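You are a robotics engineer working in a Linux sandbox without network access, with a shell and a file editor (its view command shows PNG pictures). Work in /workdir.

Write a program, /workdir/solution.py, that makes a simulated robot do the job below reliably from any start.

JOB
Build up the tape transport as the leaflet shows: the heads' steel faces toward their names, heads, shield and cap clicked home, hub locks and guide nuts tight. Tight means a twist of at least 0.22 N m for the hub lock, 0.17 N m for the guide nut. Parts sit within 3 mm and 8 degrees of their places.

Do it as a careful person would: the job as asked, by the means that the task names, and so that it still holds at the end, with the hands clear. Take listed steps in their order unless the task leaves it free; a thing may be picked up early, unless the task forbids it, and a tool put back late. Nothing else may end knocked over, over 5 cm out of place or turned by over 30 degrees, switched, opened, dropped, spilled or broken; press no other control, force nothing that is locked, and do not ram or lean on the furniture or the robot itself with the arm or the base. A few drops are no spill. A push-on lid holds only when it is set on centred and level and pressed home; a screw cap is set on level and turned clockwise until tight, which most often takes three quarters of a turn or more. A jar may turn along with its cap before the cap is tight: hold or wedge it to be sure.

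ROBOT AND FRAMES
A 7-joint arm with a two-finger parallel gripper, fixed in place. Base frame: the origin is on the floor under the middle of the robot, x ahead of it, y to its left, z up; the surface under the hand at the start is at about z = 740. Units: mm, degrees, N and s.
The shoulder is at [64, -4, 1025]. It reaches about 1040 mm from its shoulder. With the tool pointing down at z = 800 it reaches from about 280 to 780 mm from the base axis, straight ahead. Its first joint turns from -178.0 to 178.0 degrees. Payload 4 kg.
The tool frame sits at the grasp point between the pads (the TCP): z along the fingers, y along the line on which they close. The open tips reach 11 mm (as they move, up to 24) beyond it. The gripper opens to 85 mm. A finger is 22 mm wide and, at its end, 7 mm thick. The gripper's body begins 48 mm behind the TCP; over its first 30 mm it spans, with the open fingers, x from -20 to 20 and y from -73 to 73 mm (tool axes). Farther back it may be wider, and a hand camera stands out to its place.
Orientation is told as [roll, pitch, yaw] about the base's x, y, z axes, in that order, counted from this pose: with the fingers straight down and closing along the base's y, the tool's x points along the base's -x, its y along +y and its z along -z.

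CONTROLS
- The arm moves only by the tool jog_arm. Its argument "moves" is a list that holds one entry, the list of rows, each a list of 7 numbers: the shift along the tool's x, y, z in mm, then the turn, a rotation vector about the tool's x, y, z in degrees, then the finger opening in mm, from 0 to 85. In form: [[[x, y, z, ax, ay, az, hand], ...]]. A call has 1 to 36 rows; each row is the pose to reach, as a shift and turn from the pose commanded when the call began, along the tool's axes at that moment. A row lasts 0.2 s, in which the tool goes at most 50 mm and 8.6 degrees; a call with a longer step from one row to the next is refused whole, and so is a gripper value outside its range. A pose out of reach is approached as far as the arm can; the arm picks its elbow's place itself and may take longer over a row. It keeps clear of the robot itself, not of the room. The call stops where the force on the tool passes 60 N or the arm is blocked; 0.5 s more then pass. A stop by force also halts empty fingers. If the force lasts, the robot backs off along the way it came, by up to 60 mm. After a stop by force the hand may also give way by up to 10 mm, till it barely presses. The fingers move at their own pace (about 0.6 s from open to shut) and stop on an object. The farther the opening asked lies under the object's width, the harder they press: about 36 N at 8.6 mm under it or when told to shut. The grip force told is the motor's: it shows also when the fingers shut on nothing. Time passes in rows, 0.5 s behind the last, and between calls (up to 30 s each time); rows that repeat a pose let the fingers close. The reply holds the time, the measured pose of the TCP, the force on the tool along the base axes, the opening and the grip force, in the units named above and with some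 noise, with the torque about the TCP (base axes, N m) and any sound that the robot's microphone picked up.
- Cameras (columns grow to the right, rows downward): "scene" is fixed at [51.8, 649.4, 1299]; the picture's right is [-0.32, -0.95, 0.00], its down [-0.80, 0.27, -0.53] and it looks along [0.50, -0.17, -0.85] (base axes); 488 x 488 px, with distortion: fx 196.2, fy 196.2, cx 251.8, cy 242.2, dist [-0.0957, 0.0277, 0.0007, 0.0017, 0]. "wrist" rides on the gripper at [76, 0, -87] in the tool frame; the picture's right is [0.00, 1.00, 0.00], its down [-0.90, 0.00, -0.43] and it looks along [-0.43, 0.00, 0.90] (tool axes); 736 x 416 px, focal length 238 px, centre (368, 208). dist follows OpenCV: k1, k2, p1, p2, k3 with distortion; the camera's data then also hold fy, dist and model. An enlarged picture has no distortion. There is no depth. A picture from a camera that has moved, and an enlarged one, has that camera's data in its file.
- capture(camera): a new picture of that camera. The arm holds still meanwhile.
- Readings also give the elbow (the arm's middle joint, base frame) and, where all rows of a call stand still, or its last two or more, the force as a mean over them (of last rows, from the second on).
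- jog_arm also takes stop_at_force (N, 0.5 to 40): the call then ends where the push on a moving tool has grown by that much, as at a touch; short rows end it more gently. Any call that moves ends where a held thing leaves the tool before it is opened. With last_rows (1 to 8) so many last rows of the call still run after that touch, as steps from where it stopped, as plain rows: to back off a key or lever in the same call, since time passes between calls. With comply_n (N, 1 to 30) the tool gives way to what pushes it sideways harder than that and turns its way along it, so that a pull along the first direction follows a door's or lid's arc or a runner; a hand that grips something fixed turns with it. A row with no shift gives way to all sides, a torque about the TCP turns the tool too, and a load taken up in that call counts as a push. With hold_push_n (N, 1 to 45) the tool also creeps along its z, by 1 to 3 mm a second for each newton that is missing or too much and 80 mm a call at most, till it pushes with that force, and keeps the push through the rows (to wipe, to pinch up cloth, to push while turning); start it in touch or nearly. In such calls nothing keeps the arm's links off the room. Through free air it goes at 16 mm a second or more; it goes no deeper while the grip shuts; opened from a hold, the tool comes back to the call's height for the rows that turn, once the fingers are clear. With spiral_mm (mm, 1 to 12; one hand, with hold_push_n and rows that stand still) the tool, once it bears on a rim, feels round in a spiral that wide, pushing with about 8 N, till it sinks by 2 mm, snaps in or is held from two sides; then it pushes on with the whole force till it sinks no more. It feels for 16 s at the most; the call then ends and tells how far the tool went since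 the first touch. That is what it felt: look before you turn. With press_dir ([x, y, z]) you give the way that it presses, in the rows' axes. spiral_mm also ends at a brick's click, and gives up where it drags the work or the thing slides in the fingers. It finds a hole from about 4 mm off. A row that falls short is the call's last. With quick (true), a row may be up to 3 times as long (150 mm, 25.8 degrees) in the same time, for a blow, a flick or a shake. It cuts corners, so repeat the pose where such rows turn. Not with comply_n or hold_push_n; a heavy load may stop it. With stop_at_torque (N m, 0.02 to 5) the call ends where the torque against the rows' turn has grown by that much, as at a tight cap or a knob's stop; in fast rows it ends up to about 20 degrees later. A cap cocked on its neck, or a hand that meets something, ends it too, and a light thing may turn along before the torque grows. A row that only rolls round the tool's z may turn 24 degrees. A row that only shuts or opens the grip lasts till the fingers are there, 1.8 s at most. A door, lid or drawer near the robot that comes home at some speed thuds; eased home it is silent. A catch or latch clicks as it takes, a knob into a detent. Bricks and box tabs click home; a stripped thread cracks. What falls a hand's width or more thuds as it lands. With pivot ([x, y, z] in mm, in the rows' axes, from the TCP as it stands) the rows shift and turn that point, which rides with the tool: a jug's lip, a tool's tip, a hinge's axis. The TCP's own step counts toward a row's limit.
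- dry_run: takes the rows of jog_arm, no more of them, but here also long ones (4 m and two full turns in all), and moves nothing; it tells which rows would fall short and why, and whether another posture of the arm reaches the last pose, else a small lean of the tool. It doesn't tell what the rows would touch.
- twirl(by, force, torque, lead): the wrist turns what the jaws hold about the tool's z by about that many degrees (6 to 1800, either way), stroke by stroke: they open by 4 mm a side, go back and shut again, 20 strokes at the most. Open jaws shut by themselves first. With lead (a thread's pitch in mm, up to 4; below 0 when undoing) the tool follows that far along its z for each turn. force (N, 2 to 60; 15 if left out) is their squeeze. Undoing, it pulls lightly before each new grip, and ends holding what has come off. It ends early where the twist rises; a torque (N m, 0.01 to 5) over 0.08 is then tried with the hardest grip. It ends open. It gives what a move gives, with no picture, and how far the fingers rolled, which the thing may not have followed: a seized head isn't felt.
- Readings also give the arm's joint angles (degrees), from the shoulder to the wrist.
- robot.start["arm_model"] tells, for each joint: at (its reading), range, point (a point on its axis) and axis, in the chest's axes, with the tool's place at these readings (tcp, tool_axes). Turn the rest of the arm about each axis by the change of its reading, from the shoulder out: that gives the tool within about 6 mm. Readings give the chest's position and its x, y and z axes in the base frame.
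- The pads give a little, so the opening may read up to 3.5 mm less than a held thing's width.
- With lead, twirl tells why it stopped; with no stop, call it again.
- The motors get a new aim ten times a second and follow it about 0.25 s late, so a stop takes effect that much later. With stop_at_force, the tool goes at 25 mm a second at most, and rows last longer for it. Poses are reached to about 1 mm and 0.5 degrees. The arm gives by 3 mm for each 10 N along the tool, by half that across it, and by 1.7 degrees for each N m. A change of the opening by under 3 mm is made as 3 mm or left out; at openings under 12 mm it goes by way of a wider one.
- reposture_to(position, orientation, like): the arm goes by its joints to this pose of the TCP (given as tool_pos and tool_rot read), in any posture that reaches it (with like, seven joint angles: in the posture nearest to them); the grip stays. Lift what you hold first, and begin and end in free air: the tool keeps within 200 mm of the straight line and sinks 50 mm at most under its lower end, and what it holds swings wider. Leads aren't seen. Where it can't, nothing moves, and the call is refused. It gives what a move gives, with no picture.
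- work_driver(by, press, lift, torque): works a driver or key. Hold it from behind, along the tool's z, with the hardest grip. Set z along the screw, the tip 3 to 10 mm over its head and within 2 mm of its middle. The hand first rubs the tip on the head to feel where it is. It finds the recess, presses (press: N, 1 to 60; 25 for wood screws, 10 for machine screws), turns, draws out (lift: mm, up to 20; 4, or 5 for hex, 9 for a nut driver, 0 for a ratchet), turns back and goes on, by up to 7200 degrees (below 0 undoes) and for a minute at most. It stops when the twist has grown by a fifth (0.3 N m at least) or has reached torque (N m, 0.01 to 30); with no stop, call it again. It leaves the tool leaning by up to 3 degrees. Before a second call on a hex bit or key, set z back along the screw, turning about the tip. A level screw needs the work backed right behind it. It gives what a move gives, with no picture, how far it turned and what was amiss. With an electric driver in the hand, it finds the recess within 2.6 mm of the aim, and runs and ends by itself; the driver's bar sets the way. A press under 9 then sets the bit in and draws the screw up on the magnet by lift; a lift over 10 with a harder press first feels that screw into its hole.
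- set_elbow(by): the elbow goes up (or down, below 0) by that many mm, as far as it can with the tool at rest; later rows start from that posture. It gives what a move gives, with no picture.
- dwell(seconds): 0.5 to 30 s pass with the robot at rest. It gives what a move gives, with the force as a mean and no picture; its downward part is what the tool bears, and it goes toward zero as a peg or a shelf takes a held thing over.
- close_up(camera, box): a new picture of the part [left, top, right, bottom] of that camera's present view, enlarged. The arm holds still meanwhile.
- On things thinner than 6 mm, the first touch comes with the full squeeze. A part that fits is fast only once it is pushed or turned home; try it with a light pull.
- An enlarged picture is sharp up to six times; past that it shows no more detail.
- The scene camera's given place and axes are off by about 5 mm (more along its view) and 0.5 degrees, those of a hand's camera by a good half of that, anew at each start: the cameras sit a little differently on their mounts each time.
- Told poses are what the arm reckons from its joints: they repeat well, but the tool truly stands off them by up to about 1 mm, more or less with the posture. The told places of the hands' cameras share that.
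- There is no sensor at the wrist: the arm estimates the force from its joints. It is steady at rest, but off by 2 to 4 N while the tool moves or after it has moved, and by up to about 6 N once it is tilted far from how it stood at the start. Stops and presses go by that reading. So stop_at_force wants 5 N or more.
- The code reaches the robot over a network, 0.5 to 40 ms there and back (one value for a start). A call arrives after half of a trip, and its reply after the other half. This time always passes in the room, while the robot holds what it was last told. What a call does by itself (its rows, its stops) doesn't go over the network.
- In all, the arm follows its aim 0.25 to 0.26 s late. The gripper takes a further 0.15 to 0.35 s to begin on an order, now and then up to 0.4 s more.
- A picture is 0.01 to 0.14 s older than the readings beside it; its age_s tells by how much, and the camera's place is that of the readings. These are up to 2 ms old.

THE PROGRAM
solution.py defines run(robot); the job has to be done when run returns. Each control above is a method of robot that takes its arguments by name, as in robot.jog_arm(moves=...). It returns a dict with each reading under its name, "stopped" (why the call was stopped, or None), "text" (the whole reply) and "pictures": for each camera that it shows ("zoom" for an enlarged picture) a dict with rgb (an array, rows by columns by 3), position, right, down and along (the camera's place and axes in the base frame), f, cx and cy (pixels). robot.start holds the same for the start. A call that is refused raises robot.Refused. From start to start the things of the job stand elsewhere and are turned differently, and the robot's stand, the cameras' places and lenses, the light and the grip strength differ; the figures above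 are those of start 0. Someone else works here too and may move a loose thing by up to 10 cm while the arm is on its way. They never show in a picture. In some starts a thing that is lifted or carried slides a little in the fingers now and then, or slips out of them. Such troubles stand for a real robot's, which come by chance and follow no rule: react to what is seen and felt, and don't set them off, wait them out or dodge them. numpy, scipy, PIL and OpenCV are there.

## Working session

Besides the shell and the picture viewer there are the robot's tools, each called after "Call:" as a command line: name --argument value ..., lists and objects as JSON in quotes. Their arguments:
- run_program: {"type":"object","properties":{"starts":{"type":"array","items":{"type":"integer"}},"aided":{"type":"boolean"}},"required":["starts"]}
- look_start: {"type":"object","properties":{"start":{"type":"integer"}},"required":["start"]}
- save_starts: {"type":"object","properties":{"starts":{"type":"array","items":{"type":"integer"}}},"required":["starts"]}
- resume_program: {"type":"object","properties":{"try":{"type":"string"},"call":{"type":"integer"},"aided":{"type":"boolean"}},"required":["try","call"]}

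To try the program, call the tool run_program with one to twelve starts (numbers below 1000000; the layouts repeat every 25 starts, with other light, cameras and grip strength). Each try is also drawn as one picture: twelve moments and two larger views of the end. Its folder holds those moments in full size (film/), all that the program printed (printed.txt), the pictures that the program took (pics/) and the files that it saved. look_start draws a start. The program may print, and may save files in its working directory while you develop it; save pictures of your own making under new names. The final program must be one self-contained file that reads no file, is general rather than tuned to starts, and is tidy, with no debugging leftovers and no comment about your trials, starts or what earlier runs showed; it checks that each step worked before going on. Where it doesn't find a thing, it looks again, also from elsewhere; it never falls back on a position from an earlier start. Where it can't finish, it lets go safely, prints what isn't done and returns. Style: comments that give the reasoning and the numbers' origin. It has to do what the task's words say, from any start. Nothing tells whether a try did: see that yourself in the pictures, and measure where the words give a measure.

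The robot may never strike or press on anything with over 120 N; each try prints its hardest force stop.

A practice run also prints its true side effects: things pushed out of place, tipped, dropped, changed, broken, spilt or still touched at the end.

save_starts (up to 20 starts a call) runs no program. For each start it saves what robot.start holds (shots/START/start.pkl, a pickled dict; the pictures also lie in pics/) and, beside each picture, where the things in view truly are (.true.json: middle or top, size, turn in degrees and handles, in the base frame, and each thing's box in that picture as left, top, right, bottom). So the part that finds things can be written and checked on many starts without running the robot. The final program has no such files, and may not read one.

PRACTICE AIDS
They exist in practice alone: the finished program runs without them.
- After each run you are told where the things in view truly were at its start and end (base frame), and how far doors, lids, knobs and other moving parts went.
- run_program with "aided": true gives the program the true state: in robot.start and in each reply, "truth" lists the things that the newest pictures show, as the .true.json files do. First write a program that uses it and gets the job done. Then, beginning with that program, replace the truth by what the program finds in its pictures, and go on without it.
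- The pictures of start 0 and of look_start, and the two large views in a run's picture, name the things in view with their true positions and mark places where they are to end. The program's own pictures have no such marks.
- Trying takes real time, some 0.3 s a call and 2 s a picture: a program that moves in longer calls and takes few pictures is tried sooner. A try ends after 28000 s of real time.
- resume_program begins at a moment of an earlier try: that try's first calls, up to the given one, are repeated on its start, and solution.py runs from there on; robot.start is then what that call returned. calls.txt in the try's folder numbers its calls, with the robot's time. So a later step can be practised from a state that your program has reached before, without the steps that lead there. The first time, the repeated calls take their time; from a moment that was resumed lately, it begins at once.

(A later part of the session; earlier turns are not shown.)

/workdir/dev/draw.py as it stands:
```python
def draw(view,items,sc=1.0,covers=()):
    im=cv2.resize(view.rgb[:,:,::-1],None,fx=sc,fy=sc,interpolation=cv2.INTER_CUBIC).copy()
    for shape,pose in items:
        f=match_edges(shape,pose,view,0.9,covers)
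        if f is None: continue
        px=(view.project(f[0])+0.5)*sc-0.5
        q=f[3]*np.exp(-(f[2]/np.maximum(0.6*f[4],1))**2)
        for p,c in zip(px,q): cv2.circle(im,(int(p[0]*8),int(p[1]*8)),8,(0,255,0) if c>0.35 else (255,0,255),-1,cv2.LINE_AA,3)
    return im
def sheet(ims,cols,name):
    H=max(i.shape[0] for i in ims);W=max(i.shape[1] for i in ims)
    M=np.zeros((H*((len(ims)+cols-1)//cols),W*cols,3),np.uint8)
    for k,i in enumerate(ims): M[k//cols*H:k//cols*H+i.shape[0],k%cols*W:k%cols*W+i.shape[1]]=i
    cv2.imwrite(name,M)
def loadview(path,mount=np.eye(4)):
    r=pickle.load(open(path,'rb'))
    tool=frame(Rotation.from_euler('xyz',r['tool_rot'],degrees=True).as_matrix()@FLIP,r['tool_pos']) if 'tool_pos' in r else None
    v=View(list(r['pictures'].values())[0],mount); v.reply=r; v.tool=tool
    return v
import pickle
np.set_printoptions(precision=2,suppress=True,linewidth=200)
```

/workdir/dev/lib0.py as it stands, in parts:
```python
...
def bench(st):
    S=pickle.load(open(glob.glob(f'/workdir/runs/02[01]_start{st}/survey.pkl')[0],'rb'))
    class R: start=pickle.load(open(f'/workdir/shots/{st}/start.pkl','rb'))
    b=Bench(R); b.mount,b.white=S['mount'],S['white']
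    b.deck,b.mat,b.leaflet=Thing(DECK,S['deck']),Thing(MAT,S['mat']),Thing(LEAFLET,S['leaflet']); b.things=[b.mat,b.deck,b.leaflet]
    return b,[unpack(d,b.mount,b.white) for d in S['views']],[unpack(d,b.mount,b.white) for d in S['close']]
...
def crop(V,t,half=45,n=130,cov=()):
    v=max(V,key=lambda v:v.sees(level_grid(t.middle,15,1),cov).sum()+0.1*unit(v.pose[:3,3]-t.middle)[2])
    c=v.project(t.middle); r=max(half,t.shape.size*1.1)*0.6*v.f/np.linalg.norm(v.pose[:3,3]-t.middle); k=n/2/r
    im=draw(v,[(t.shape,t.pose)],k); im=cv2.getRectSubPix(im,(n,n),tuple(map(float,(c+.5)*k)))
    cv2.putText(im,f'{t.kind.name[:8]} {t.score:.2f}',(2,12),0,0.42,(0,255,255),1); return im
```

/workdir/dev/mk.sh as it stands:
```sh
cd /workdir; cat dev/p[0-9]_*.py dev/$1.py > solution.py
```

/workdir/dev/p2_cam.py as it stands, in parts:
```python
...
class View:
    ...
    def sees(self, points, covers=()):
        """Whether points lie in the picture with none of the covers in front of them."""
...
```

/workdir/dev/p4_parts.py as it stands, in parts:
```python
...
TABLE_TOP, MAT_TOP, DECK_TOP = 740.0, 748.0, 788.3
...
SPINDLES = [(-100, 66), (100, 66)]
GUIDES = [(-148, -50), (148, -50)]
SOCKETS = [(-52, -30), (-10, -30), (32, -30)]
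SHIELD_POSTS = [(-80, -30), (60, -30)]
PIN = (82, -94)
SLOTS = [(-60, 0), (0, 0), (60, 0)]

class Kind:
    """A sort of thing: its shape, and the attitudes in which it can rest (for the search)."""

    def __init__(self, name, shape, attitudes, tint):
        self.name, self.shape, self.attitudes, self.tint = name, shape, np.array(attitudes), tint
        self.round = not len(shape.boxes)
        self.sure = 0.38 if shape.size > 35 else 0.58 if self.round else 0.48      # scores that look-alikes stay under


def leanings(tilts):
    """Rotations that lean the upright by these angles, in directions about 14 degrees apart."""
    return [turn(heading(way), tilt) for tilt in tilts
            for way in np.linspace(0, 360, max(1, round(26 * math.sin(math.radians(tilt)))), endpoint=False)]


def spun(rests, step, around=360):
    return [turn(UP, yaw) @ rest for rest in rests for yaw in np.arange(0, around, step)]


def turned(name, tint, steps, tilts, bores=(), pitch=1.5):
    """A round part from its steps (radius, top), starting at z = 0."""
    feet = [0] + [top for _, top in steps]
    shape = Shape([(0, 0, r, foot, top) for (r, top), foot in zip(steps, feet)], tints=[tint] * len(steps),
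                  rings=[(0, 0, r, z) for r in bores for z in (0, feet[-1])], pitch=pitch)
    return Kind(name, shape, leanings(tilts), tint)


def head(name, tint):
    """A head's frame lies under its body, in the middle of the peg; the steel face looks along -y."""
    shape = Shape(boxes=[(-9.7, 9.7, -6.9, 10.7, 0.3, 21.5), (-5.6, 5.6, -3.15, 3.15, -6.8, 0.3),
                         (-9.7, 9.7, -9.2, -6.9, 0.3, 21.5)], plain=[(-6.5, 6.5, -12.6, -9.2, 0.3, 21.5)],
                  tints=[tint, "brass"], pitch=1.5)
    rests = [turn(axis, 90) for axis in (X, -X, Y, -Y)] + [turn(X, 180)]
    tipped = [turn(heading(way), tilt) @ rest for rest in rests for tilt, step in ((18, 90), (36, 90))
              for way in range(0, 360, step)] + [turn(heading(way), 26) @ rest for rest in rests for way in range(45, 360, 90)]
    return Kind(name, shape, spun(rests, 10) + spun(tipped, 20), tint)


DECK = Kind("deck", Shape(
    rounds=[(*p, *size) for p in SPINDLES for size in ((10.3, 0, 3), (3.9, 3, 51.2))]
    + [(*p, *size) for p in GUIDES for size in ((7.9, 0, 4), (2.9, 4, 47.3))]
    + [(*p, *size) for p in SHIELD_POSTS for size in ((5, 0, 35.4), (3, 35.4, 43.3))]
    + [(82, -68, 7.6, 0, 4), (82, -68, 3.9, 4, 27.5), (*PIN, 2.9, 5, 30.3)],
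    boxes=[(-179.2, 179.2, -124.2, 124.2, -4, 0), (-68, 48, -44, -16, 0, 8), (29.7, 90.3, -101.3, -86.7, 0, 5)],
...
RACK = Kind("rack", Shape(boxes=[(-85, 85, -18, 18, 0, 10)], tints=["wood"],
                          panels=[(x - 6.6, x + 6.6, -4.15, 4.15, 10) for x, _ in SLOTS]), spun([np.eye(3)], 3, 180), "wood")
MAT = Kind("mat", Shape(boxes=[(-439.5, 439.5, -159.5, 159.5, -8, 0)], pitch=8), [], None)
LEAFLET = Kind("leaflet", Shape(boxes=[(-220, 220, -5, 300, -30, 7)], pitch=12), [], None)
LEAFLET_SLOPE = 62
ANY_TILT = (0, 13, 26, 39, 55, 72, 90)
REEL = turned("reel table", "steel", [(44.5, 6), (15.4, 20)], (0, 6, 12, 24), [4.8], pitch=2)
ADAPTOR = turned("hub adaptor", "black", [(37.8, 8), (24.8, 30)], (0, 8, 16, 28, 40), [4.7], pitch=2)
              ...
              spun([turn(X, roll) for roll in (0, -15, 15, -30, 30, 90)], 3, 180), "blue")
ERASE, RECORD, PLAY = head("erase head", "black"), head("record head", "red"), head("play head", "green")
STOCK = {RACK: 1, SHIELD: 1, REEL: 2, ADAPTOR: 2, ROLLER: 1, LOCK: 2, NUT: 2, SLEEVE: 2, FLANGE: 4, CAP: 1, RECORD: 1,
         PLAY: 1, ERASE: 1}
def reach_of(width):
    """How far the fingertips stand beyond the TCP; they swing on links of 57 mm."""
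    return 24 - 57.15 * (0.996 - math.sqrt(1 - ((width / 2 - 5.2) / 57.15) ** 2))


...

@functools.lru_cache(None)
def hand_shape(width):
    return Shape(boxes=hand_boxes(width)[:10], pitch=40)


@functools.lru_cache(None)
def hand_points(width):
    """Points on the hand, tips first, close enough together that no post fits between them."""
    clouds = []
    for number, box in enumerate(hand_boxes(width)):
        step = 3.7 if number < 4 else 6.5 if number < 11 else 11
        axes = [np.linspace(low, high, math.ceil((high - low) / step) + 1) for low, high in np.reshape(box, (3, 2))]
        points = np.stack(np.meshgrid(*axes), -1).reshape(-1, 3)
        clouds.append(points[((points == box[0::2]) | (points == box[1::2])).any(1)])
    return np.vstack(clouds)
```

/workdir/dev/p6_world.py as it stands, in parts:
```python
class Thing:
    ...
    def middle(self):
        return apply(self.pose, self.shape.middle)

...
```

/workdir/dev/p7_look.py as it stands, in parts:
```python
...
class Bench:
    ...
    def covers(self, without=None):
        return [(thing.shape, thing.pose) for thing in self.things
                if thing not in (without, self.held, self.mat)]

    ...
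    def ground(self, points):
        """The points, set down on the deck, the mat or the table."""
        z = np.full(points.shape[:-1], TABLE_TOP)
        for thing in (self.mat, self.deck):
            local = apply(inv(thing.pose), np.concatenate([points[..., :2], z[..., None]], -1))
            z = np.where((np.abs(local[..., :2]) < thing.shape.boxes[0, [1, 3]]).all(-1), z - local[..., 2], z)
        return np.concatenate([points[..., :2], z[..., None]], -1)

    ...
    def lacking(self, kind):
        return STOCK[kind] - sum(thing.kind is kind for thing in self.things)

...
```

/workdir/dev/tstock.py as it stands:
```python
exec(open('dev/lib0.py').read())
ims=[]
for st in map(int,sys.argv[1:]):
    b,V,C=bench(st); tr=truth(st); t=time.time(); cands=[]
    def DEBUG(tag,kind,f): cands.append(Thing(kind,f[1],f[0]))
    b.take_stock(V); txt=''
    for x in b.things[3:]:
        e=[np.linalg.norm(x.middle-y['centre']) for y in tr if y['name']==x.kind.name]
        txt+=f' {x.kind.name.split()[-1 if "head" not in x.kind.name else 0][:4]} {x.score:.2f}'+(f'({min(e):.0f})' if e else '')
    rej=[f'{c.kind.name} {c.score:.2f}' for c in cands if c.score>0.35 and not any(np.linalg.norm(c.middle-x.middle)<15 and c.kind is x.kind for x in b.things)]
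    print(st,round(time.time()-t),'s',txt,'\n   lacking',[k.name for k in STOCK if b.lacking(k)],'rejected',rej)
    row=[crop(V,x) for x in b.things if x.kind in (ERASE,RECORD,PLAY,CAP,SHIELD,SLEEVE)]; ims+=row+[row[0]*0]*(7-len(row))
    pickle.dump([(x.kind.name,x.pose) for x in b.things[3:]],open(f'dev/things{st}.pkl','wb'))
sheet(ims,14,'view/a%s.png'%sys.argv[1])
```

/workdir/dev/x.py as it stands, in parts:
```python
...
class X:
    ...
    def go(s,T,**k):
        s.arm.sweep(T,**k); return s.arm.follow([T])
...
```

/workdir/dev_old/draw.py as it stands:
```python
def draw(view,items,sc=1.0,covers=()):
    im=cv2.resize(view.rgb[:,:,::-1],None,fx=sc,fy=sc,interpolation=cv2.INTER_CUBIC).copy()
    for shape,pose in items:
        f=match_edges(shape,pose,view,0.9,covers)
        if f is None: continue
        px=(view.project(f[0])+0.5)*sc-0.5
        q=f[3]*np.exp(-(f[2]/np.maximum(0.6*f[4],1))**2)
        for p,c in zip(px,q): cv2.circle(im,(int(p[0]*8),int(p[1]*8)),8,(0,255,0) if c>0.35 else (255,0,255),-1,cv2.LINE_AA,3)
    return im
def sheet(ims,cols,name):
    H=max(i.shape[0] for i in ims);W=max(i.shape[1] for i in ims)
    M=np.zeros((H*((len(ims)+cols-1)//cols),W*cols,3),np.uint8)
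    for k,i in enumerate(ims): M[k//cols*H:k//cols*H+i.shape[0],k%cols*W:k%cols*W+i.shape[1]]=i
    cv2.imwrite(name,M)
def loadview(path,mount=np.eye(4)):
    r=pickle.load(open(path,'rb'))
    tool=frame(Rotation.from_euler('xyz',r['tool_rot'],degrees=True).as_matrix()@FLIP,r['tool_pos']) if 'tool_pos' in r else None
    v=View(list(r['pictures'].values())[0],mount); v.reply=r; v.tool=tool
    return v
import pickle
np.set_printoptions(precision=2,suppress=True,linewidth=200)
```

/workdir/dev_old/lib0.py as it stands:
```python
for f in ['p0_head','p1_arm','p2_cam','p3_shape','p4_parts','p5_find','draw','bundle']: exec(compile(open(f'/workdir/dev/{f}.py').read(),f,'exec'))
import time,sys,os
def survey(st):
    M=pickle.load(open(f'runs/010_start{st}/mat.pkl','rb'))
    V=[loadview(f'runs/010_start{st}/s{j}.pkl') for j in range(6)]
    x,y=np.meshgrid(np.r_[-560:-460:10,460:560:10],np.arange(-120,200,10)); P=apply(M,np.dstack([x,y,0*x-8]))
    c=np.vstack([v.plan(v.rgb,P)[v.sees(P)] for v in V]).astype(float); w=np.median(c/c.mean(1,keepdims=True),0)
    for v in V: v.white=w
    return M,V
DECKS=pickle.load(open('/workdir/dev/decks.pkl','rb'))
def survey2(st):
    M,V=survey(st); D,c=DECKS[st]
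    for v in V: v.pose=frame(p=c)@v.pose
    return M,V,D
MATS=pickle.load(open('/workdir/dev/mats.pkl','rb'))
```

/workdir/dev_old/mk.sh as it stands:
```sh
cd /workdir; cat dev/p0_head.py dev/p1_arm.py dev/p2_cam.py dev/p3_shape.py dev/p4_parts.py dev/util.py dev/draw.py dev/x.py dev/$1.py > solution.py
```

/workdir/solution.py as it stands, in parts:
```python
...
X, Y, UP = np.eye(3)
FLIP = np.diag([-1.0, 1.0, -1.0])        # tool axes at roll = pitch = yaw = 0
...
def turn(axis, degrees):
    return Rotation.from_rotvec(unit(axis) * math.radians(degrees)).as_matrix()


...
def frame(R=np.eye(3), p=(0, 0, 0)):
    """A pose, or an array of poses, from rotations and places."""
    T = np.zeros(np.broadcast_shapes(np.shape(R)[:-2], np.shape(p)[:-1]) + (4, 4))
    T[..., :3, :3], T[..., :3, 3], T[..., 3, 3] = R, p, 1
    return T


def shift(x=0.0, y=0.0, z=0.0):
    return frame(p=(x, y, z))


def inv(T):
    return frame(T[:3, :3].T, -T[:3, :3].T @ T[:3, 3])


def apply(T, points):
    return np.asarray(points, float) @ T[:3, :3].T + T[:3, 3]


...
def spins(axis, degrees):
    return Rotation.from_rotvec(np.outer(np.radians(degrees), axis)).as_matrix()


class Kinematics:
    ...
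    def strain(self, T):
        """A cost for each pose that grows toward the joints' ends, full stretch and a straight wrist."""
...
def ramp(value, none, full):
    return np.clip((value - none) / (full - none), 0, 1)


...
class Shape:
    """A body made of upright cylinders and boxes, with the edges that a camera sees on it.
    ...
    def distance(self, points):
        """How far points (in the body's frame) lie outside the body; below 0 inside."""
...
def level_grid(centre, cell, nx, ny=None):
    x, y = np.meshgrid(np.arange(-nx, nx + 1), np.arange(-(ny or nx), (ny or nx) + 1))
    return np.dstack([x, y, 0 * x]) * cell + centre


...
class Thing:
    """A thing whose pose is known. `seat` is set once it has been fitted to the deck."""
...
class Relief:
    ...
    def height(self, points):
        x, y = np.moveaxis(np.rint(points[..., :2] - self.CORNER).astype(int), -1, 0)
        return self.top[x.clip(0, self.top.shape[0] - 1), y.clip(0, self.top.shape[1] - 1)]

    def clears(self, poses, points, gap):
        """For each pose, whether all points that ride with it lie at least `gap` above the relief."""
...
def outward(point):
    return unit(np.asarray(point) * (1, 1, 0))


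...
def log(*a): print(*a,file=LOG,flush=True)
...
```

View /workdir/view/a.png

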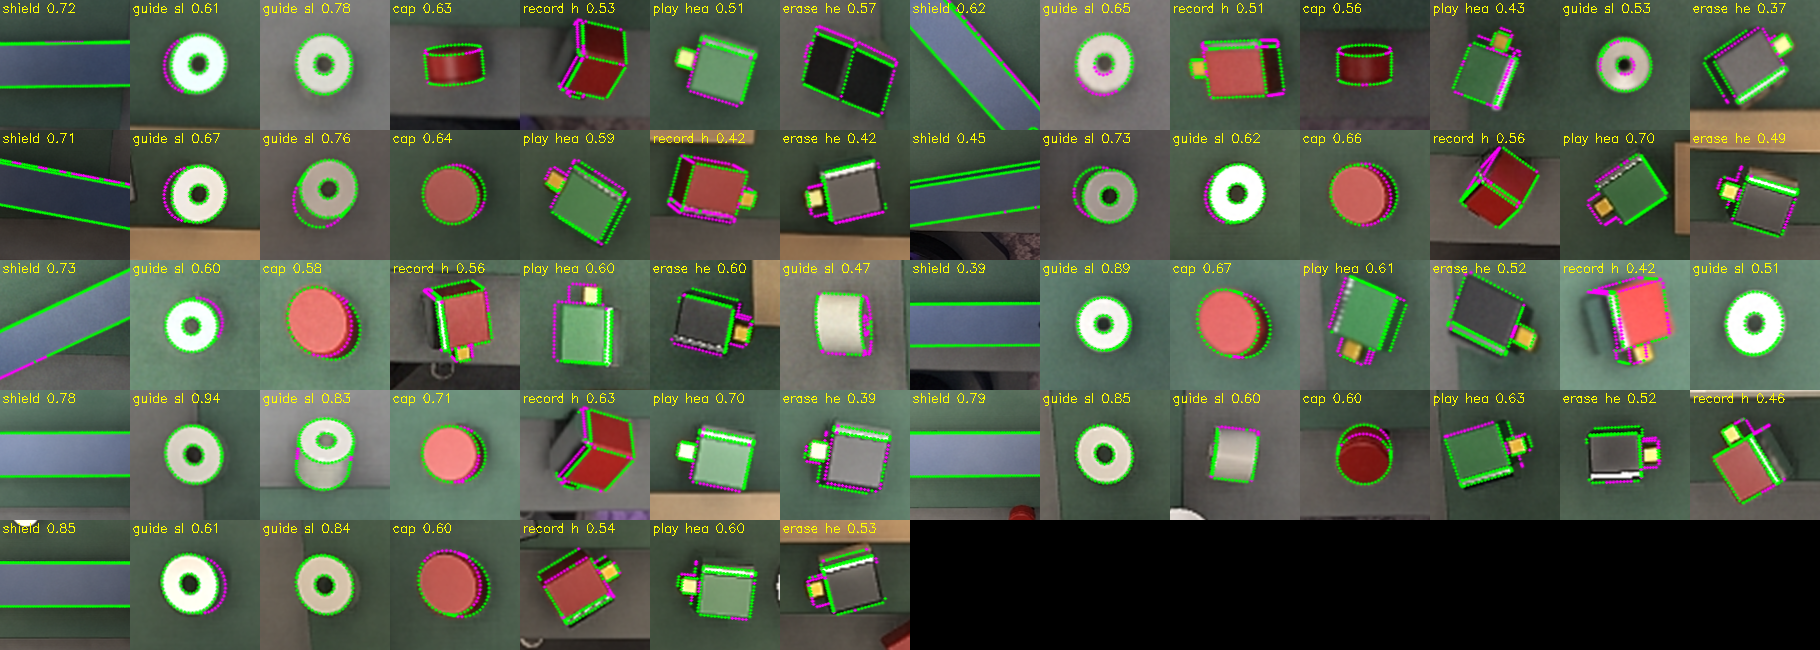

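```bash
cd /workdir
python - <<'E'
p='/workdir/dev/p4_parts.py'; s=open(p).read()
a=s.index('class Kind:'); b=s.index('def leanings(')
s=s[:a]+'''class Kind:
    """A sort of thing: its shape and colour, the attitudes that the search tries, and how it is held.

    grips: (frame, half width, half height, thickness) of each pair of faces that the pads may
    close on, along the frame's y; on a round part the pads touch along a line, which has no width.
    alike: the turns that leave it looking the same.
    """

    def __init__(self, name, shape, attitudes=(), tint=None, grips=(), alike=(np.eye(4),)):
        self.name, self.shape, self.attitudes, self.tint = name, shape, np.array(attitudes), tint
        self.grips, self.alike = grips, np.array(alike)
        self.round = not len(shape.boxes)
        self.sure = 0.38 if shape.size > 35 else 0.58 if self.round else 0.48      # scores that look-alikes stay under


'''+s[b:]
a=s.index('def turned('); b=s.index('def head(')
s=s[:a]+'''def turned(name, tint, steps, tilts, band, thickness, bores, pitch=1.5, blind=False):
    """A round part from its steps (radius, top), starting at z = 0; the pads hold it on a band (from, to)."""
    feet = [0] + [top for _, top in steps]
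    shape = Shape([(0, 0, r, foot, top) for (r, top), foot in zip(steps, feet)], tints=[tint] * len(steps),
                  rings=[(0, 0, r, z) for r in bores for z in ([0] if blind else [0, feet[-1]])], pitch=pitch)
    alike = frame(spins(UP, np.arange(0, 360, 15)))
    if len(steps) == 1 and not blind:
        alike = [*alike, *(frame(turn(X, 180), feet[-1] * UP) @ alike)]
    return Kind(name, shape, leanings(tilts), tint, [(shift(z=np.mean(band)), 0, np.ptp(band) / 2, thickness)], alike)


'''+s[b:]
s=s.replace('''    return Kind(name, shape, spun(rests, 10) + spun(tipped, 20), tint)''','''    grips = [(frame(turn(UP, yaw), (0, -1, 11)), 0, 11, 24) for yaw in (0, 180)]
    grips += [(frame(turn(UP, yaw), (0, 1, 11)), 8, 11, 20) for yaw in (90, 270)]
    return Kind(name, shape, spun(rests, 10) + spun(tipped, 20), tint, grips)''')
s=s.replace("pitch=8), [], None)","pitch=8))").replace("pitch=12), [], None)","pitch=12))")
a=s.index('REEL = turned('); b=s.index('ERASE, RECORD, PLAY =')
s=s[:a]+'''REEL = turned("reel table", "steel", [(44.5, 6), (15.4, 20)], (0, 6, 12, 24), (6.5, 20), 32, [4.8], pitch=2)
ADAPTOR = turned("hub adaptor", "black", [(37.8, 8), (24.8, 30)], (0, 8, 16, 28, 40), (10, 30), 50, [4.7], pitch=2)
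LOCK = turned("hub lock", "orange", [(16, 16)], ANY_TILT, (2, 16), 32, [4.4])
FLANGE = turned("guide flange", "steel", [(15.6, 8)], ANY_TILT, (0, 8), 32, [3.9])
SLEEVE = turned("guide sleeve", "pale", [(10.4, 15.6)], ANY_TILT, (0.5, 15.6), 21, [3.5])
NUT = turned("guide nut", "brass", [(12.1, 13)], ANY_TILT, (1.5, 13), 24.5, [3.8])
ROLLER = turned("pinch roller", "black", [(18, 15.4)], ANY_TILT, (1, 15.4), 36, [3.5, 7.6])
CAP = turned("cap", "red", [(10.9, 11.8)], ANY_TILT + (108, 125, 141, 160, 180), (0.5, 11.8), 22, [3.6], blind=True)
SHIELD = Kind("shield", Shape(boxes=[(-80, 80, -16.9, 16.9, 0.2, 11.8)], tints=["blue"],
                              rings=[(x, 0, 3.6, z) for x in (-70, 70) for z in (0.2, 11.8)]),
              spun([turn(X, roll) for roll in (0, -15, 15, -30, 30, 90)], 3, 180), "blue",
              [(shift(z=6), 9, 6, 34)], frame(spins(UP, [0, 180])))
'''+s[b:]
s=s.rstrip('\n')+'''


@functools.lru_cache(None)
def grasp_families(kind):
    """All ways to hold a part, as (thickness, tool poses in the part's frame, their costs), best first.

    Within a family the tool leans alike about the closing line, and differs in depth and side shift.
    The more of the held faces lies well within the pads, the lower the cost.
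    """
    families = []
    for (faces, half_width, half_height, thickness), lean in itertools.product(kind.grips, np.arange(-180, 180, 7.5)):
        contact = apply(faces, [(x * half_width, 0, z * half_height) for x in (-1, 0, 1) for z in np.linspace(-0.95, 0.95, 20)])
        tip, fingers, found = reach_of(thickness), hand_points(round(thickness + 5))[:450], []
        for side, depth in itertools.product((0, -3.5, 3.5, -7, 7), np.arange(half_height - 1.6, -4, -1.25)):
            grasp = faces @ frame(turn(Y, lean) @ FLIP) @ shift(x=side, z=depth - tip)
            x, _, z = apply(inv(grasp), contact).T
            share = np.mean(ramp(np.abs(x), 10.5, 8) * ramp(tip - z, 0, 2.5))
            if share > 0.28 and kind.shape.distance(apply(grasp, fingers)).min() > 1.2:
                found.append((-2 * math.log(share) + 0.04 * abs(side), grasp))
        if found:
            costs, grasps = zip(*sorted(found, key=lambda item: item[0]))
            families.append((thickness, np.array(grasps), costs))
    return families


class Seat:
    """Where a part goes on the deck or the rack, and how it is made fast there.

    z is the height of its underside when it is home, mouth that at which it first meets its post
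    or socket. A screwed part has a torque to reach and a thread's pitch.
    """

    def __init__(self, kind, xy, z, mouth, click=False, torque=0.0, pitch=0.0, base=DECK):
        self.kind, self.pose, self.depth, self.base = kind, shift(*xy, z), mouth - z, base
        self.click, self.torque, self.pitch = click, torque, pitch


# The leaflet's steps in their order. The torques asked lie well over those needed (0.22 and 0.17 N m).
STEPS = [
    *(Seat(REEL, xy, 3, 52) for xy in SPINDLES),
    *(Seat(ADAPTOR, xy, 9, 52) for xy in SPINDLES),
    *(Seat(LOCK, xy, 39, 52, torque=0.34, pitch=3.5) for xy in SPINDLES),
    *(Seat(kind, xy, 8, 15, click=True) for kind, xy in zip((ERASE, RECORD, PLAY), SOCKETS)),
    Seat(SHIELD, np.mean(SHIELD_POSTS, 0), 36, 44, click=True),
    *(Seat(FLANGE, xy, 4, 48) for xy in GUIDES),
    *(Seat(SLEEVE, xy, 12, 48) for xy in GUIDES),
    *(Seat(FLANGE, xy, 28, 48) for xy in GUIDES),
    *(Seat(NUT, xy, 36, 48, torque=0.27, pitch=3.5) for xy in GUIDES),
    Seat(ROLLER, PIN, 5, 31),
    Seat(CAP, PIN, 21, 31, click=True),
]


'''
open(p,'w').write(s)
E
cat > dev/p8_plan.py <<'E'
def lean_of(tools):
    return np.degrees(np.arccos(np.clip(-tools[..., 2, 2], -1, 1)))


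class Goal:
    """Poses in which a part may be put down, with a cost each; `seats` is None for the bare mat."""

    def __init__(self, poses, costs=0.0, seats=None):
        self.poses, self.costs = np.array(poses).reshape(-1, 4, 4), costs
        self.seats = seats or [None] * len(self.poses)


class Planner(Bench):
    """Chooses how to take a part so that it can also be put where it has to go."""

    def seat_pose(self, seat):
        return next(thing.pose for thing in self.things if thing.kind is seat.base) @ seat.pose

    def seat_goal(self, seats):
        """A part that may slide the last bit can be let go a little early where the fingers lack room."""
        options = [(shift(z=early) @ self.seat_pose(seat) @ alike, 0.25 * early, seat) for seat in seats
                   for alike in seat.kind.alike if alike[2, 2] > 0
                   for early in ((0,) if seat.torque or seat.depth < 12 else (0, 3, 7))]
        poses, costs, seats = zip(*options)
        return Goal(poses, np.array(costs), seats)

    def free_spots(self, thing):
        """The most open places on the mat that the hand reaches from straight above, with a cost each."""
        cell = 4.0
        grid = apply(self.mat.pose, level_grid(0, cell, 106, 36))
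        free = np.pad(self.relief(thing).height(grid) < MAT_TOP + 1, 1)
        room = cv2.distanceTransform(free.astype(np.uint8), cv2.DIST_L2, 5)[1:-1, 1:-1] * cell - thing.shape.size
        radius = np.hypot(grid[..., 0], grid[..., 1])
        cost = ((60 - room).clip(0) / 30) ** 2 + (np.abs(radius - 590) / 130) ** 4 + np.linalg.norm(grid - thing.middle, axis=2) / 700
        cost[(room < 3) | (radius > 760)] = np.inf
        spots = []
        while len(spots) < 6 and np.isfinite(cost.min()):
            spots.append((grid.reshape(-1, 3)[cost.argmin()], cost.min()))
            cost[np.linalg.norm(grid - spots[-1][0], axis=2) < 45] = np.inf
        return spots

    def mat_goal(self, thing, lying):
        """On the mat: upright, or lying with the underside pointing away, so that the next grasp can right it."""
        shape, poses, costs = thing.shape, [], []
        for spot, cost in self.free_spots(thing):
            if lying:
                ways = [turn(UP, yaw) @ outward(spot) for yaw in (-70, -50, -30, 0, 30, 50, 70)]
                turns = [np.c_[UP, np.cross(UP, way), -way] @ turn(UP, spin) for way in ways for spin in range(0, 360, 90)]
            else:
                turns = spins(UP, np.arange(0, 360, 15))
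            for R in turns:
                poses.append(frame(R, spot - R @ shape.middle * (1, 1, 0) - (shape.points @ R[2]).min() * UP))
                costs.append(cost)
        return Goal(poses, np.array(costs))

    def goals(self, thing, seat):
        """The seat itself; failing that, places where the part can be taken anew in a better way."""
        yield self.seat_goal([seat])
        if thing.kind not in (ERASE, RECORD, PLAY):
            yield self.mat_goal(thing, lying=False)
        elif not self.lacking(RACK) and thing.pose[2, 2] < 0.9:
            slots = [Seat(thing.kind, xy, 10, 17, base=RACK) for xy in SLOTS for _ in range(2)]
            for slot in slots[1::2]:
                slot.pose = slot.pose @ frame(turn(UP, 180))
            relief = self.relief(thing)
            slots = [slot for slot in slots if relief.clears(self.seat_pose(slot)[None], thing.shape.points * (1.3, 1.3, 0), -2)[0]]
            if slots:
                yield self.seat_goal(slots)
        if thing.kind.shape.size < 30:
            yield self.mat_goal(thing, lying=True)

    def effort(self, tools, easy_lean):
        """A cost for tool poses at the work: it grows with their lean and as the closing line leaves the level."""
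        lean, skew = lean_of(tools), np.degrees(np.arcsin(np.abs(tools[:, 2, 1]).clip(0, 1)))
        cost = self.arm.kin.strain(tools) + (lean / easy_lean) ** 2 + (skew / 15) ** 2
        return np.where((lean > 68) | (skew > 42), np.inf, cost)

    def cheapest(self, relief, tools, costs, widths, limit=np.inf):
        """The number of the cheapest pose that leaves the hand room at these openings, or None."""
        order = np.argsort(costs)[:np.sum(costs < limit)]
        for batch in np.split(order, [3, 12, 40]):
            for width in widths:
                batch = batch[relief.clears(tools[batch], hand_points(round(width)), 1.2)]
            if len(batch):
                return batch[0]
        return None

    def placing(self, goal, grasp):
        """The costs of a goal's poses with this grasp. A part to be screwed must lie along the tool's axis."""
        costs = goal.costs + self.effort(goal.poses @ grasp, 25)
        if goal.seats[0] and goal.seats[0].torque and (lean_of(grasp) > 4 or np.hypot(*inv(grasp)[:2, 3]) > 2.5):
            costs += np.inf
        return costs

    def plan(self, thing, goal):
        """The best grasp for a goal, as (tool pose in the part's frame, the part's pose, thickness, opening)."""
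        relief = self.relief(thing)
        starts = thing.pose @ thing.kind.alike
        ranked = []
        for thickness, grasps, costs in grasp_families(thing.kind):
            taking = self.effort(starts @ grasps[0], 35)
            if np.isfinite(taking.min()):
                putting = self.placing(goal, grasps[0])
                ranked.append((taking.min() + putting.min(initial=np.inf), thickness, grasps, costs, taking, putting))
        best, found = 40.0, None
        for least, thickness, grasps, costs, taking, putting in sorted(ranked, key=lambda item: item[0] + item[3][0]):
            for (grasp, cost), (play, tight) in itertools.product(zip(grasps, costs), ((15, 0.0), (7, 1.5))):
                cost += tight
                if least + cost < best:
                    i = self.cheapest(relief, starts @ grasp, taking, (thickness + play, thickness), best - cost - putting.min())
                    if i is not None:
                        costs = self.placing(goal, grasp)
                        j = self.cheapest(relief, goal.poses @ grasp, costs, (thickness + 7, thickness), best - cost - taking[i])
                        if j is not None:
                            best, found = cost + taking[i] + costs[j], (grasp, starts[i], thickness, thickness + play)
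        DEBUG('plan', thing, goal, best, found)
        return found


E
cat > dev/t.py <<'E'
exec(open('dev/lib0.py').read())
Bench=Planner; K={k.name:k for k in STOCK}
t=time.time()
for k in STOCK: grasp_families(k)
print('families',time.time()-t)
for st in map(int,sys.argv[1:]):
    b,V,C=bench(st); b.things+=[Thing(K[n],T) for n,T in pickle.load(open(f'dev/things{st}.pkl','rb'))]
    txt=''; t=time.time()
    def DEBUG(tag,th,goal,best,found): global last; last=best
    for seat in STEPS:
        th=min((x for x in b.things if x.kind is seat.kind and not x.seat),key=lambda x:np.linalg.norm(x.middle-b.seat_pose(seat)[:3,3]))
        txt+=' '+''.join(w[:3] for w in seat.kind.name.split())
        for n in range(4):
            for lv,goal in enumerate(b.goals(th,seat)):
                f=b.plan(th,goal)
                if f: break
            if not f: txt+='!!FAIL'; break
            c=b.placing(goal,f[0]); j=b.cheapest(b.relief(th),goal.poses@f[0],c,(f[2]+7,f[2]))
            a,p=lean_of(f[1]@f[0]),lean_of(goal.poses[j]@f[0])
            if lv or last>2 or n: txt+=f'[{"S" if lv==0 else "R" if goal.seats[0] else "M" if goal.poses[j][2,2]>.9 else "L"} {a:.0f}/{p:.0f} c{last:.1f}{"t" if f[3]-f[2]<10 else ""}]'
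            th.pose=goal.poses[j]
            if lv==0: break
        th.pose=b.seat_pose(seat); th.seat=seat
    print(st,round(time.time()-t),'s',txt)
E
python dev/t.py 0 2 5 7 > /tmp/a.txt 2>&1 & python dev/t.py 9 12 13 16 19 > /tmp/b.txt 2>&1; wait; cat /tmp/a.txt /tmp/b.txt
```

```text
families 5.800363540649414
0 4 s  reetab reetab hubada hubada hubloc hubloc erahea[S 49/8 c3.0] rechea[S 19/38 c4.4] plahea[R 27/60 c10.4][S 2/0 c0.4] shi guifla guifla guisle guisle guifla guifla[S 14/15 c2.2] guinut guinut[M 9/38 c4.2][S 0/0 c0.6] pinrol cap[L 5/0 c0.4][S 23/67 c9.0]
2 7 s  reetab reetab hubada hubada hubloc hubloc erahea!!FAIL rechea[L 2/0 c0.7][R 52/37 c6.4][S 3/1 c0.4] plahea[S 67/24 c8.5] shi guifla guifla guisle guisle guifla guifla[S 20/21 c4.4] guinut[M 11/38 c4.1][S 0/1 c0.6] guinut pinrol cap[L 4/0 c0.6][S 23/67 c8.7]
5 6 s  reetab reetab hubada hubada hubloc hubloc[M 16/15 c1.6][S 0/1 c0.5] erahea[L 2/0 c1.7][S 38/53 c8.1] rechea!!FAIL plahea[R 58/30 c5.0][S 3/1 c0.4] shi guifla guifla guisle guisle[S 25/22 c3.2] guifla[S 14/14 c2.2] guifla guinut[M 27/15 c1.9][S 0/1 c0.6] guinut pinrol cap
7 7 s  reetab reetab hubada hubada[S 20/30 c2.6] hubloc hubloc erahea!!FAIL rechea[S 11/38 c5.3] plahea[L 7/15 c3.0][L 0/0 c1.8][R 23/65 c11.7][S 3/0 c0.5] shi[S 13/7 c2.8] guifla[S 3/8 c2.3] guifla guisle guisle guifla!!FAIL guifla!!FAIL guinut guinut pinrol cap
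families 6.064596891403198
9 5 s  reetab reetab hubada hubada[S 22/23 c2.1] hubloc hubloc[M 8/8 c1.0][S 0/0 c0.5] erahea[L 3/0 c1.8][R 45/44 c7.1][S 2/0 c0.8] rechea[L 3/0 c1.1][S 68/22 c6.8] plahea[S 45/45 c7.8] shi guifla guifla guisle guisle[S 44/53 c8.6] guifla guifla guinut guinut pinrol cap
12 3 s  reetab reetab hubada hubada hubloc hubloc erahea[L 0/15 c1.3][S 38/51 c7.5] rechea[L 6/8 c0.6][S 45/44 c7.1] plahea[R 32/58 c10.0][S 2/1 c0.3] shi!!FAIL guifla guifla guisle guisle guifla guifla[S 6/9 c2.6] guinut guinut pinrol cap
Traceback (most recent call last):
  File "/workdir/dev/t.py", line 15, in <module>
    f=b.plan(th,goal)
  File "/workdir/dev/p8_plan.py", line 103, in plan
    putting = self.placing(goal, grasps[0])
  File "/workdir/dev/p8_plan.py", line 91, in placing
    if goal.seats[0] and goal.seats[0].torque and (lean_of(grasp) > 4 or np.hypot(*inv(grasp)[:2, 3]) > 2.5):
       ~~~~~~~~~~^^^
IndexError: list index out of range
```

```bash
cd /workdir; python - <<'E'
p='/workdir/dev/p8_plan.py'; s=open(p).read()
s=s.replace('''        if thing.kind not in (ERASE, RECORD, PLAY):
            yield self.mat_goal(thing, lying=False)''','''        if thing.kind not in (ERASE, RECORD, PLAY):
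            yield self.mat_goal(thing, lying=False)''')
s=s.replace("        if goal.seats[0] and goal.seats[0].torque and","        if any(seat and seat.torque for seat in goal.seats[:1]) and")
s=s.replace("costs += np.inf","costs = costs + np.inf")
open(p,'w').write(s)
E
cat > dev/t2.py <<'E'
exec(open('dev/lib0.py').read())
Bench=Planner; K={k.name:k for k in STOCK}; ims=[]
for st,name in ((2,'erase head'),(5,'record head'),(7,'erase head'),(7,'guide flange'),(12,'shield')):
    b,V,C=bench(st); b.things+=[Thing(K[n],T) for n,T in pickle.load(open(f'dev/things{st}.pkl','rb'))]
    for th in b.things:
        if th.kind.name==name:
            print(st,name,th.middle,'low',(apply(th.pose,th.shape.points)[:,2]).min(),th.pose[2,:3])
            if name!='guide flange': ims+=[crop([v],th,110,260) for v in V if v.sees(th.middle[None],b.covers(th))[0]][:2]
sheet(ims,7,'view/a.png')
E
python dev/t2.py
```

```text
2 erase head [185.09 466.55 757.58] low 747.4454341755428 [ 1.   -0.03  0.02]
5 record head [191.19 356.23 758.43] low 748.6385794776808 [1.   0.   0.01]
7 erase head [123.12 500.53 756.75] low 746.3858081906656 [ 1.   -0.05 -0.01]
7 guide flange [744.63 237.29 755.46] low 750.5903969291035 [0.03 0.05 1.  ]
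7 guide flange [214.79 631.67 750.18] low 744.8169557379574 [ 0.01 -0.09  1.  ]
7 guide flange [109.07 765.7  741.03] low 736.3328723636869 [-0.01 -0.04  1.  ]
7 guide flange [758.1  376.04 742.45] low 737.6289297454539 [ 0.02 -0.05  1.  ]
12 shield [ 324.97 -188.7   741.87] low 732.5208515123792 [0.01 0.19 0.98]
```

View /workdir/view/a.png

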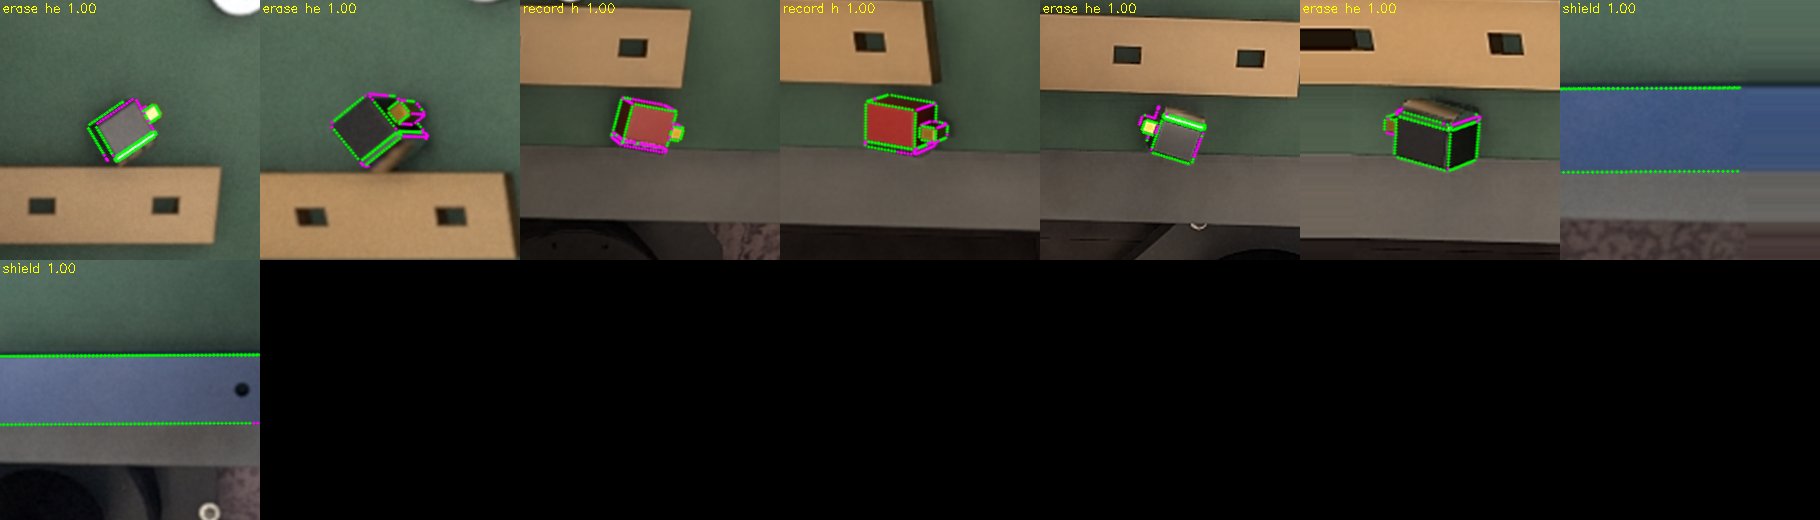

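```bash
cd /workdir; python - <<'E'
p='/workdir/dev/p4_parts.py'; s=open(p).read()
s=s.replace('''    grips = [(frame(turn(UP, yaw), (0, -1, 11)), 0, 11, 24) for yaw in (0, 180)]
    grips += [(frame(turn(UP, yaw), (0, 1, 11)), 8, 11, 20) for yaw in (90, 270)]
''','''    grips = [(frame(turn(UP, yaw), (0, -1, 11)), 4, 11, 24) for yaw in (0, 180)]
    grips += [(frame(turn(UP, yaw), (0, 1, 11)), 8, 11, 20) for yaw in (90, 270)]
    grips += [(frame(turn(X, roll), (0, 0, 7.4)), 6, 4, 29) for roll in (90, 270)]
''')
s=s.replace('''    return Kind(name, shape, leanings(tilts), tint, [(shift(z=np.mean(band)), 0, np.ptp(band) / 2, thickness)], alike)''','''    grips = [(shift(z=np.mean(band)), 0, np.ptp(band) / 2, thickness)]
    if len(steps) == 1:
        grips.append((frame(turn(X, 90), (0, 0, feet[-1] / 2)), 6, 6, feet[-1]))
    return Kind(name, shape, leanings(tilts), tint, grips, alike)''')
s=s.replace("np.arange(half_height - 1.6, -4, -1.25)","np.arange(half_height - 1.6, -5, -1.25)")
open(p,'w').write(s)

p='/workdir/dev/p8_plan.py'; s=open(p).read()
a=s.index('    def goals('); b=s.index('    def effort(')
s=s[:a]+'''    def goals(self, thing, seat):
        """The seat, and places where the part can be taken anew in a better way, with the cost of that detour."""
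        yield 0.0, self.seat_goal([seat])
        if thing.kind not in (ERASE, RECORD, PLAY):
            yield 3.0, self.mat_goal(thing, lying=False)
        elif not self.lacking(RACK):
            slots = [Seat(thing.kind, xy, 10, 17, base=RACK) for xy in SLOTS for _ in range(2)]
            for slot in slots[1::2]:
                slot.pose = slot.pose @ frame(turn(UP, 180))
            relief = self.relief(thing)
            yield 3.0, self.seat_goal([slot for slot in slots if relief.clears(
                self.seat_pose(slot)[None], thing.shape.points * (1.3, 1.3, 0), -2)[0]])
        if thing.shape.size < 30:
            yield 10.5, self.mat_goal(thing, lying=True)

'''+s[b:]
s=s.replace('''        poses, costs, seats = zip(*options)
''','''        poses, costs, seats = zip(*options) if options else ((), (), ())
''')
a=s.index('    def plan(')
s=s[:a]+'''    def plan(self, thing, seat):
        """The best way to take a part, as (grasp, the part's pose, thickness, opening), or None."""
        relief, starts = self.relief(thing), thing.pose @ thing.kind.alike
        families = [(family, self.effort(starts @ family[1][0], 35)) for family in grasp_families(thing.kind)]
        best, found = 45.0, None
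        for detour, goal in self.goals(thing, seat):
            if detour >= best:
                break
            ranked = [(taking.min(), self.placing(goal, family[1][0]).min(initial=np.inf), family, taking)
                      for family, taking in families if taking.min() < best]
            for least_take, least_put, (thickness, grasps, costs), taking in sorted(ranked, key=lambda item: item[0] + item[1]):
                for (grasp, cost), (play, tight) in itertools.product(zip(grasps, costs), ((15, 0.0), (7, 1.5))):
                    left = best - detour - cost - tight
                    if least_take + least_put < left:
                        i = self.cheapest(relief, starts @ grasp, taking, (thickness + play, thickness), left - least_put)
                        put = None if i is None else self.landing(relief, goal, grasp, thickness, left - taking[i])
                        if put is not None:
                            best, found = best - left + taking[i] + put[0], (grasp, starts[i], thickness, thickness + play)
        DEBUG('plan', thing, best, found)
        return found

    def landing(self, relief, goal, grasp, thickness, limit):
        """The best of a goal's poses for a part held with this grasp, as (cost, pose, seat), or None."""
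        costs = self.placing(goal, grasp)
        j = self.cheapest(relief, goal.poses @ grasp, costs, (thickness + 7, thickness), limit)
        return None if j is None else (costs[j], goal.poses[j], goal.seats[j])

    def destination(self, thing, seat, grasp, thickness):
        """Where to put the part as it now lies in the hand, as (pose, seat or None), or None."""
        relief, best, found = self.relief(thing), 60.0, None
        for detour, goal in self.goals(thing, seat):
            put = self.landing(relief, goal, grasp, thickness, best - detour) if detour < best else None
            if put is not None:
                best, found = detour + put[0], put[1:]
        return found


'''
open(p,'w').write(s)
E
cat > dev/t.py <<'E'
exec(open('dev/lib0.py').read())
Bench=Planner; K={k.name:k for k in STOCK}
for st in map(int,sys.argv[1:]):
    b,V,C=bench(st); b.things+=[Thing(K[n],T) for n,T in pickle.load(open(f'dev/things{st}.pkl','rb'))]
    for x in b.things[3:]:
        P=apply(x.pose,x.shape.points); x.pose=shift(z=-(P[:,2]-b.ground(P)[:,2]).min())@x.pose
    txt=''; t=time.time()
    def DEBUG(tag,th,best,found): global last; last=best
    for seat in STEPS:
        th=min((x for x in b.things if x.kind is seat.kind and not x.seat),key=lambda x:np.linalg.norm(x.middle-b.seat_pose(seat)[:3,3]))
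        name=' '+''.join(w[:3] for w in seat.kind.name.split())
        for n in range(4):
            f=b.plan(th,seat)
            if not f: txt+=name+'!!FAIL'; break
            T,s2=b.destination(th,seat,f[0],f[2])
            a,p=lean_of(f[1]@f[0]),lean_of(T@f[0])
            if s2 is not seat or last>2.5 or n: txt+=name+f'[{"S" if s2 is seat else "R" if s2 else "M" if T[2,2]>.9 else "L"} {a:.0f}/{p:.0f} c{last:.1f}{"t" if f[3]-f[2]<10 else ""}]'; name=''
            th.pose=T
            if s2 is seat: break
        th.pose=b.seat_pose(seat); th.seat=seat
    print(st,round(time.time()-t),'s',txt)
E
python dev/t.py 0 2 5 7 > /tmp/a.txt 2>&1 & python dev/t.py 9 12 13 16 19 > /tmp/b.txt 2>&1; wait; cat /tmp/a.txt /tmp/b.txt
```

```text
0 12 s  erahea[S 27/30 c3.9] rechea[S 19/38 c4.4] plahea[S 35/53 c9.0] guinut[M 9/38 c7.2][S 0/0 c0.6] cap[L 5/0 c10.9][S 23/67 c9.0]
2 6 s  erahea[L 2/0 c13.0][S 60/31 c6.9] rechea[L 2/0 c11.2][R 52/37 c9.5][S 3/1 c0.4] plahea[S 67/24 c7.8] guifla[S 20/21 c3.6] guinut[M 11/38 c7.1][S 0/1 c0.6] cap[L 4/0 c11.1][S 23/67 c8.7]
5 6 s  hubloc[M 16/15 c4.6][S 0/1 c0.5] erahea[L 6/8 c13.5][S 38/53 c8.1] rechea[L 1/0 c11.8][S 45/44 c6.8] plahea[R 58/30 c9.0][S 3/1 c0.4] guisle[S 25/22 c3.2] guinut[M 27/15 c4.9][S 0/1 c0.6]
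7 6 s  hubada[S 20/30 c2.6] erahea[L 3/0 c12.4][S 60/30 c7.0] rechea[S 11/38 c4.2] plahea[L 1/8 c14.2][L 0/0 c12.2][R 60/27 c9.7][S 3/0 c0.4] guifla[S 15/15 c2.9]
9 13 s  hubloc[M 8/8 c4.0][S 0/0 c0.5] erahea[L 3/0 c12.3][R 45/44 c10.1][S 2/0 c0.8] rechea[L 3/0 c11.6][S 68/22 c7.1] plahea[S 45/45 c7.8] guisle[S 51/45 c8.5]
12 5 s  erahea[L 15/0 c11.9][S 38/51 c7.7] rechea[L 6/8 c11.2][S 45/44 c7.2] plahea[L 2/0 c11.8][R 45/43 c10.1][S 2/1 c0.3]
13 6 s  erahea[S 46/45 c7.6] rechea[S 23/30 c3.5] plahea[L 7/0 c12.2][L 0/0 c11.1][S 60/30 c6.2] guisle[S 27/45 c6.2] guifla[S 28/30 c4.2] guinut[M 14/15 c4.6][S 0/0 c0.6]
16 7 s  erahea[L 3/0 c11.8][R 60/27 c9.7][S 3/0 c0.5] rechea[L 11/0 c12.1][L 0/0 c11.0][L 0/0 c11.0][L 0/0 c11.0] plahea[S 39/52 c8.4] guisle[L 17/8 c12.0][S 68/22 c6.7]
19 8 s  hubada[S 24/30 c3.3] erahea[L 7/8 c12.8][R 52/35 c10.0][S 2/0 c0.4] rechea[L 6/8 c12.6][S 60/30 c6.8] plahea[L 2/0 c11.0][S 68/22 c6.1] guinut[M 7/23 c5.1][S 0/0 c0.6]
```

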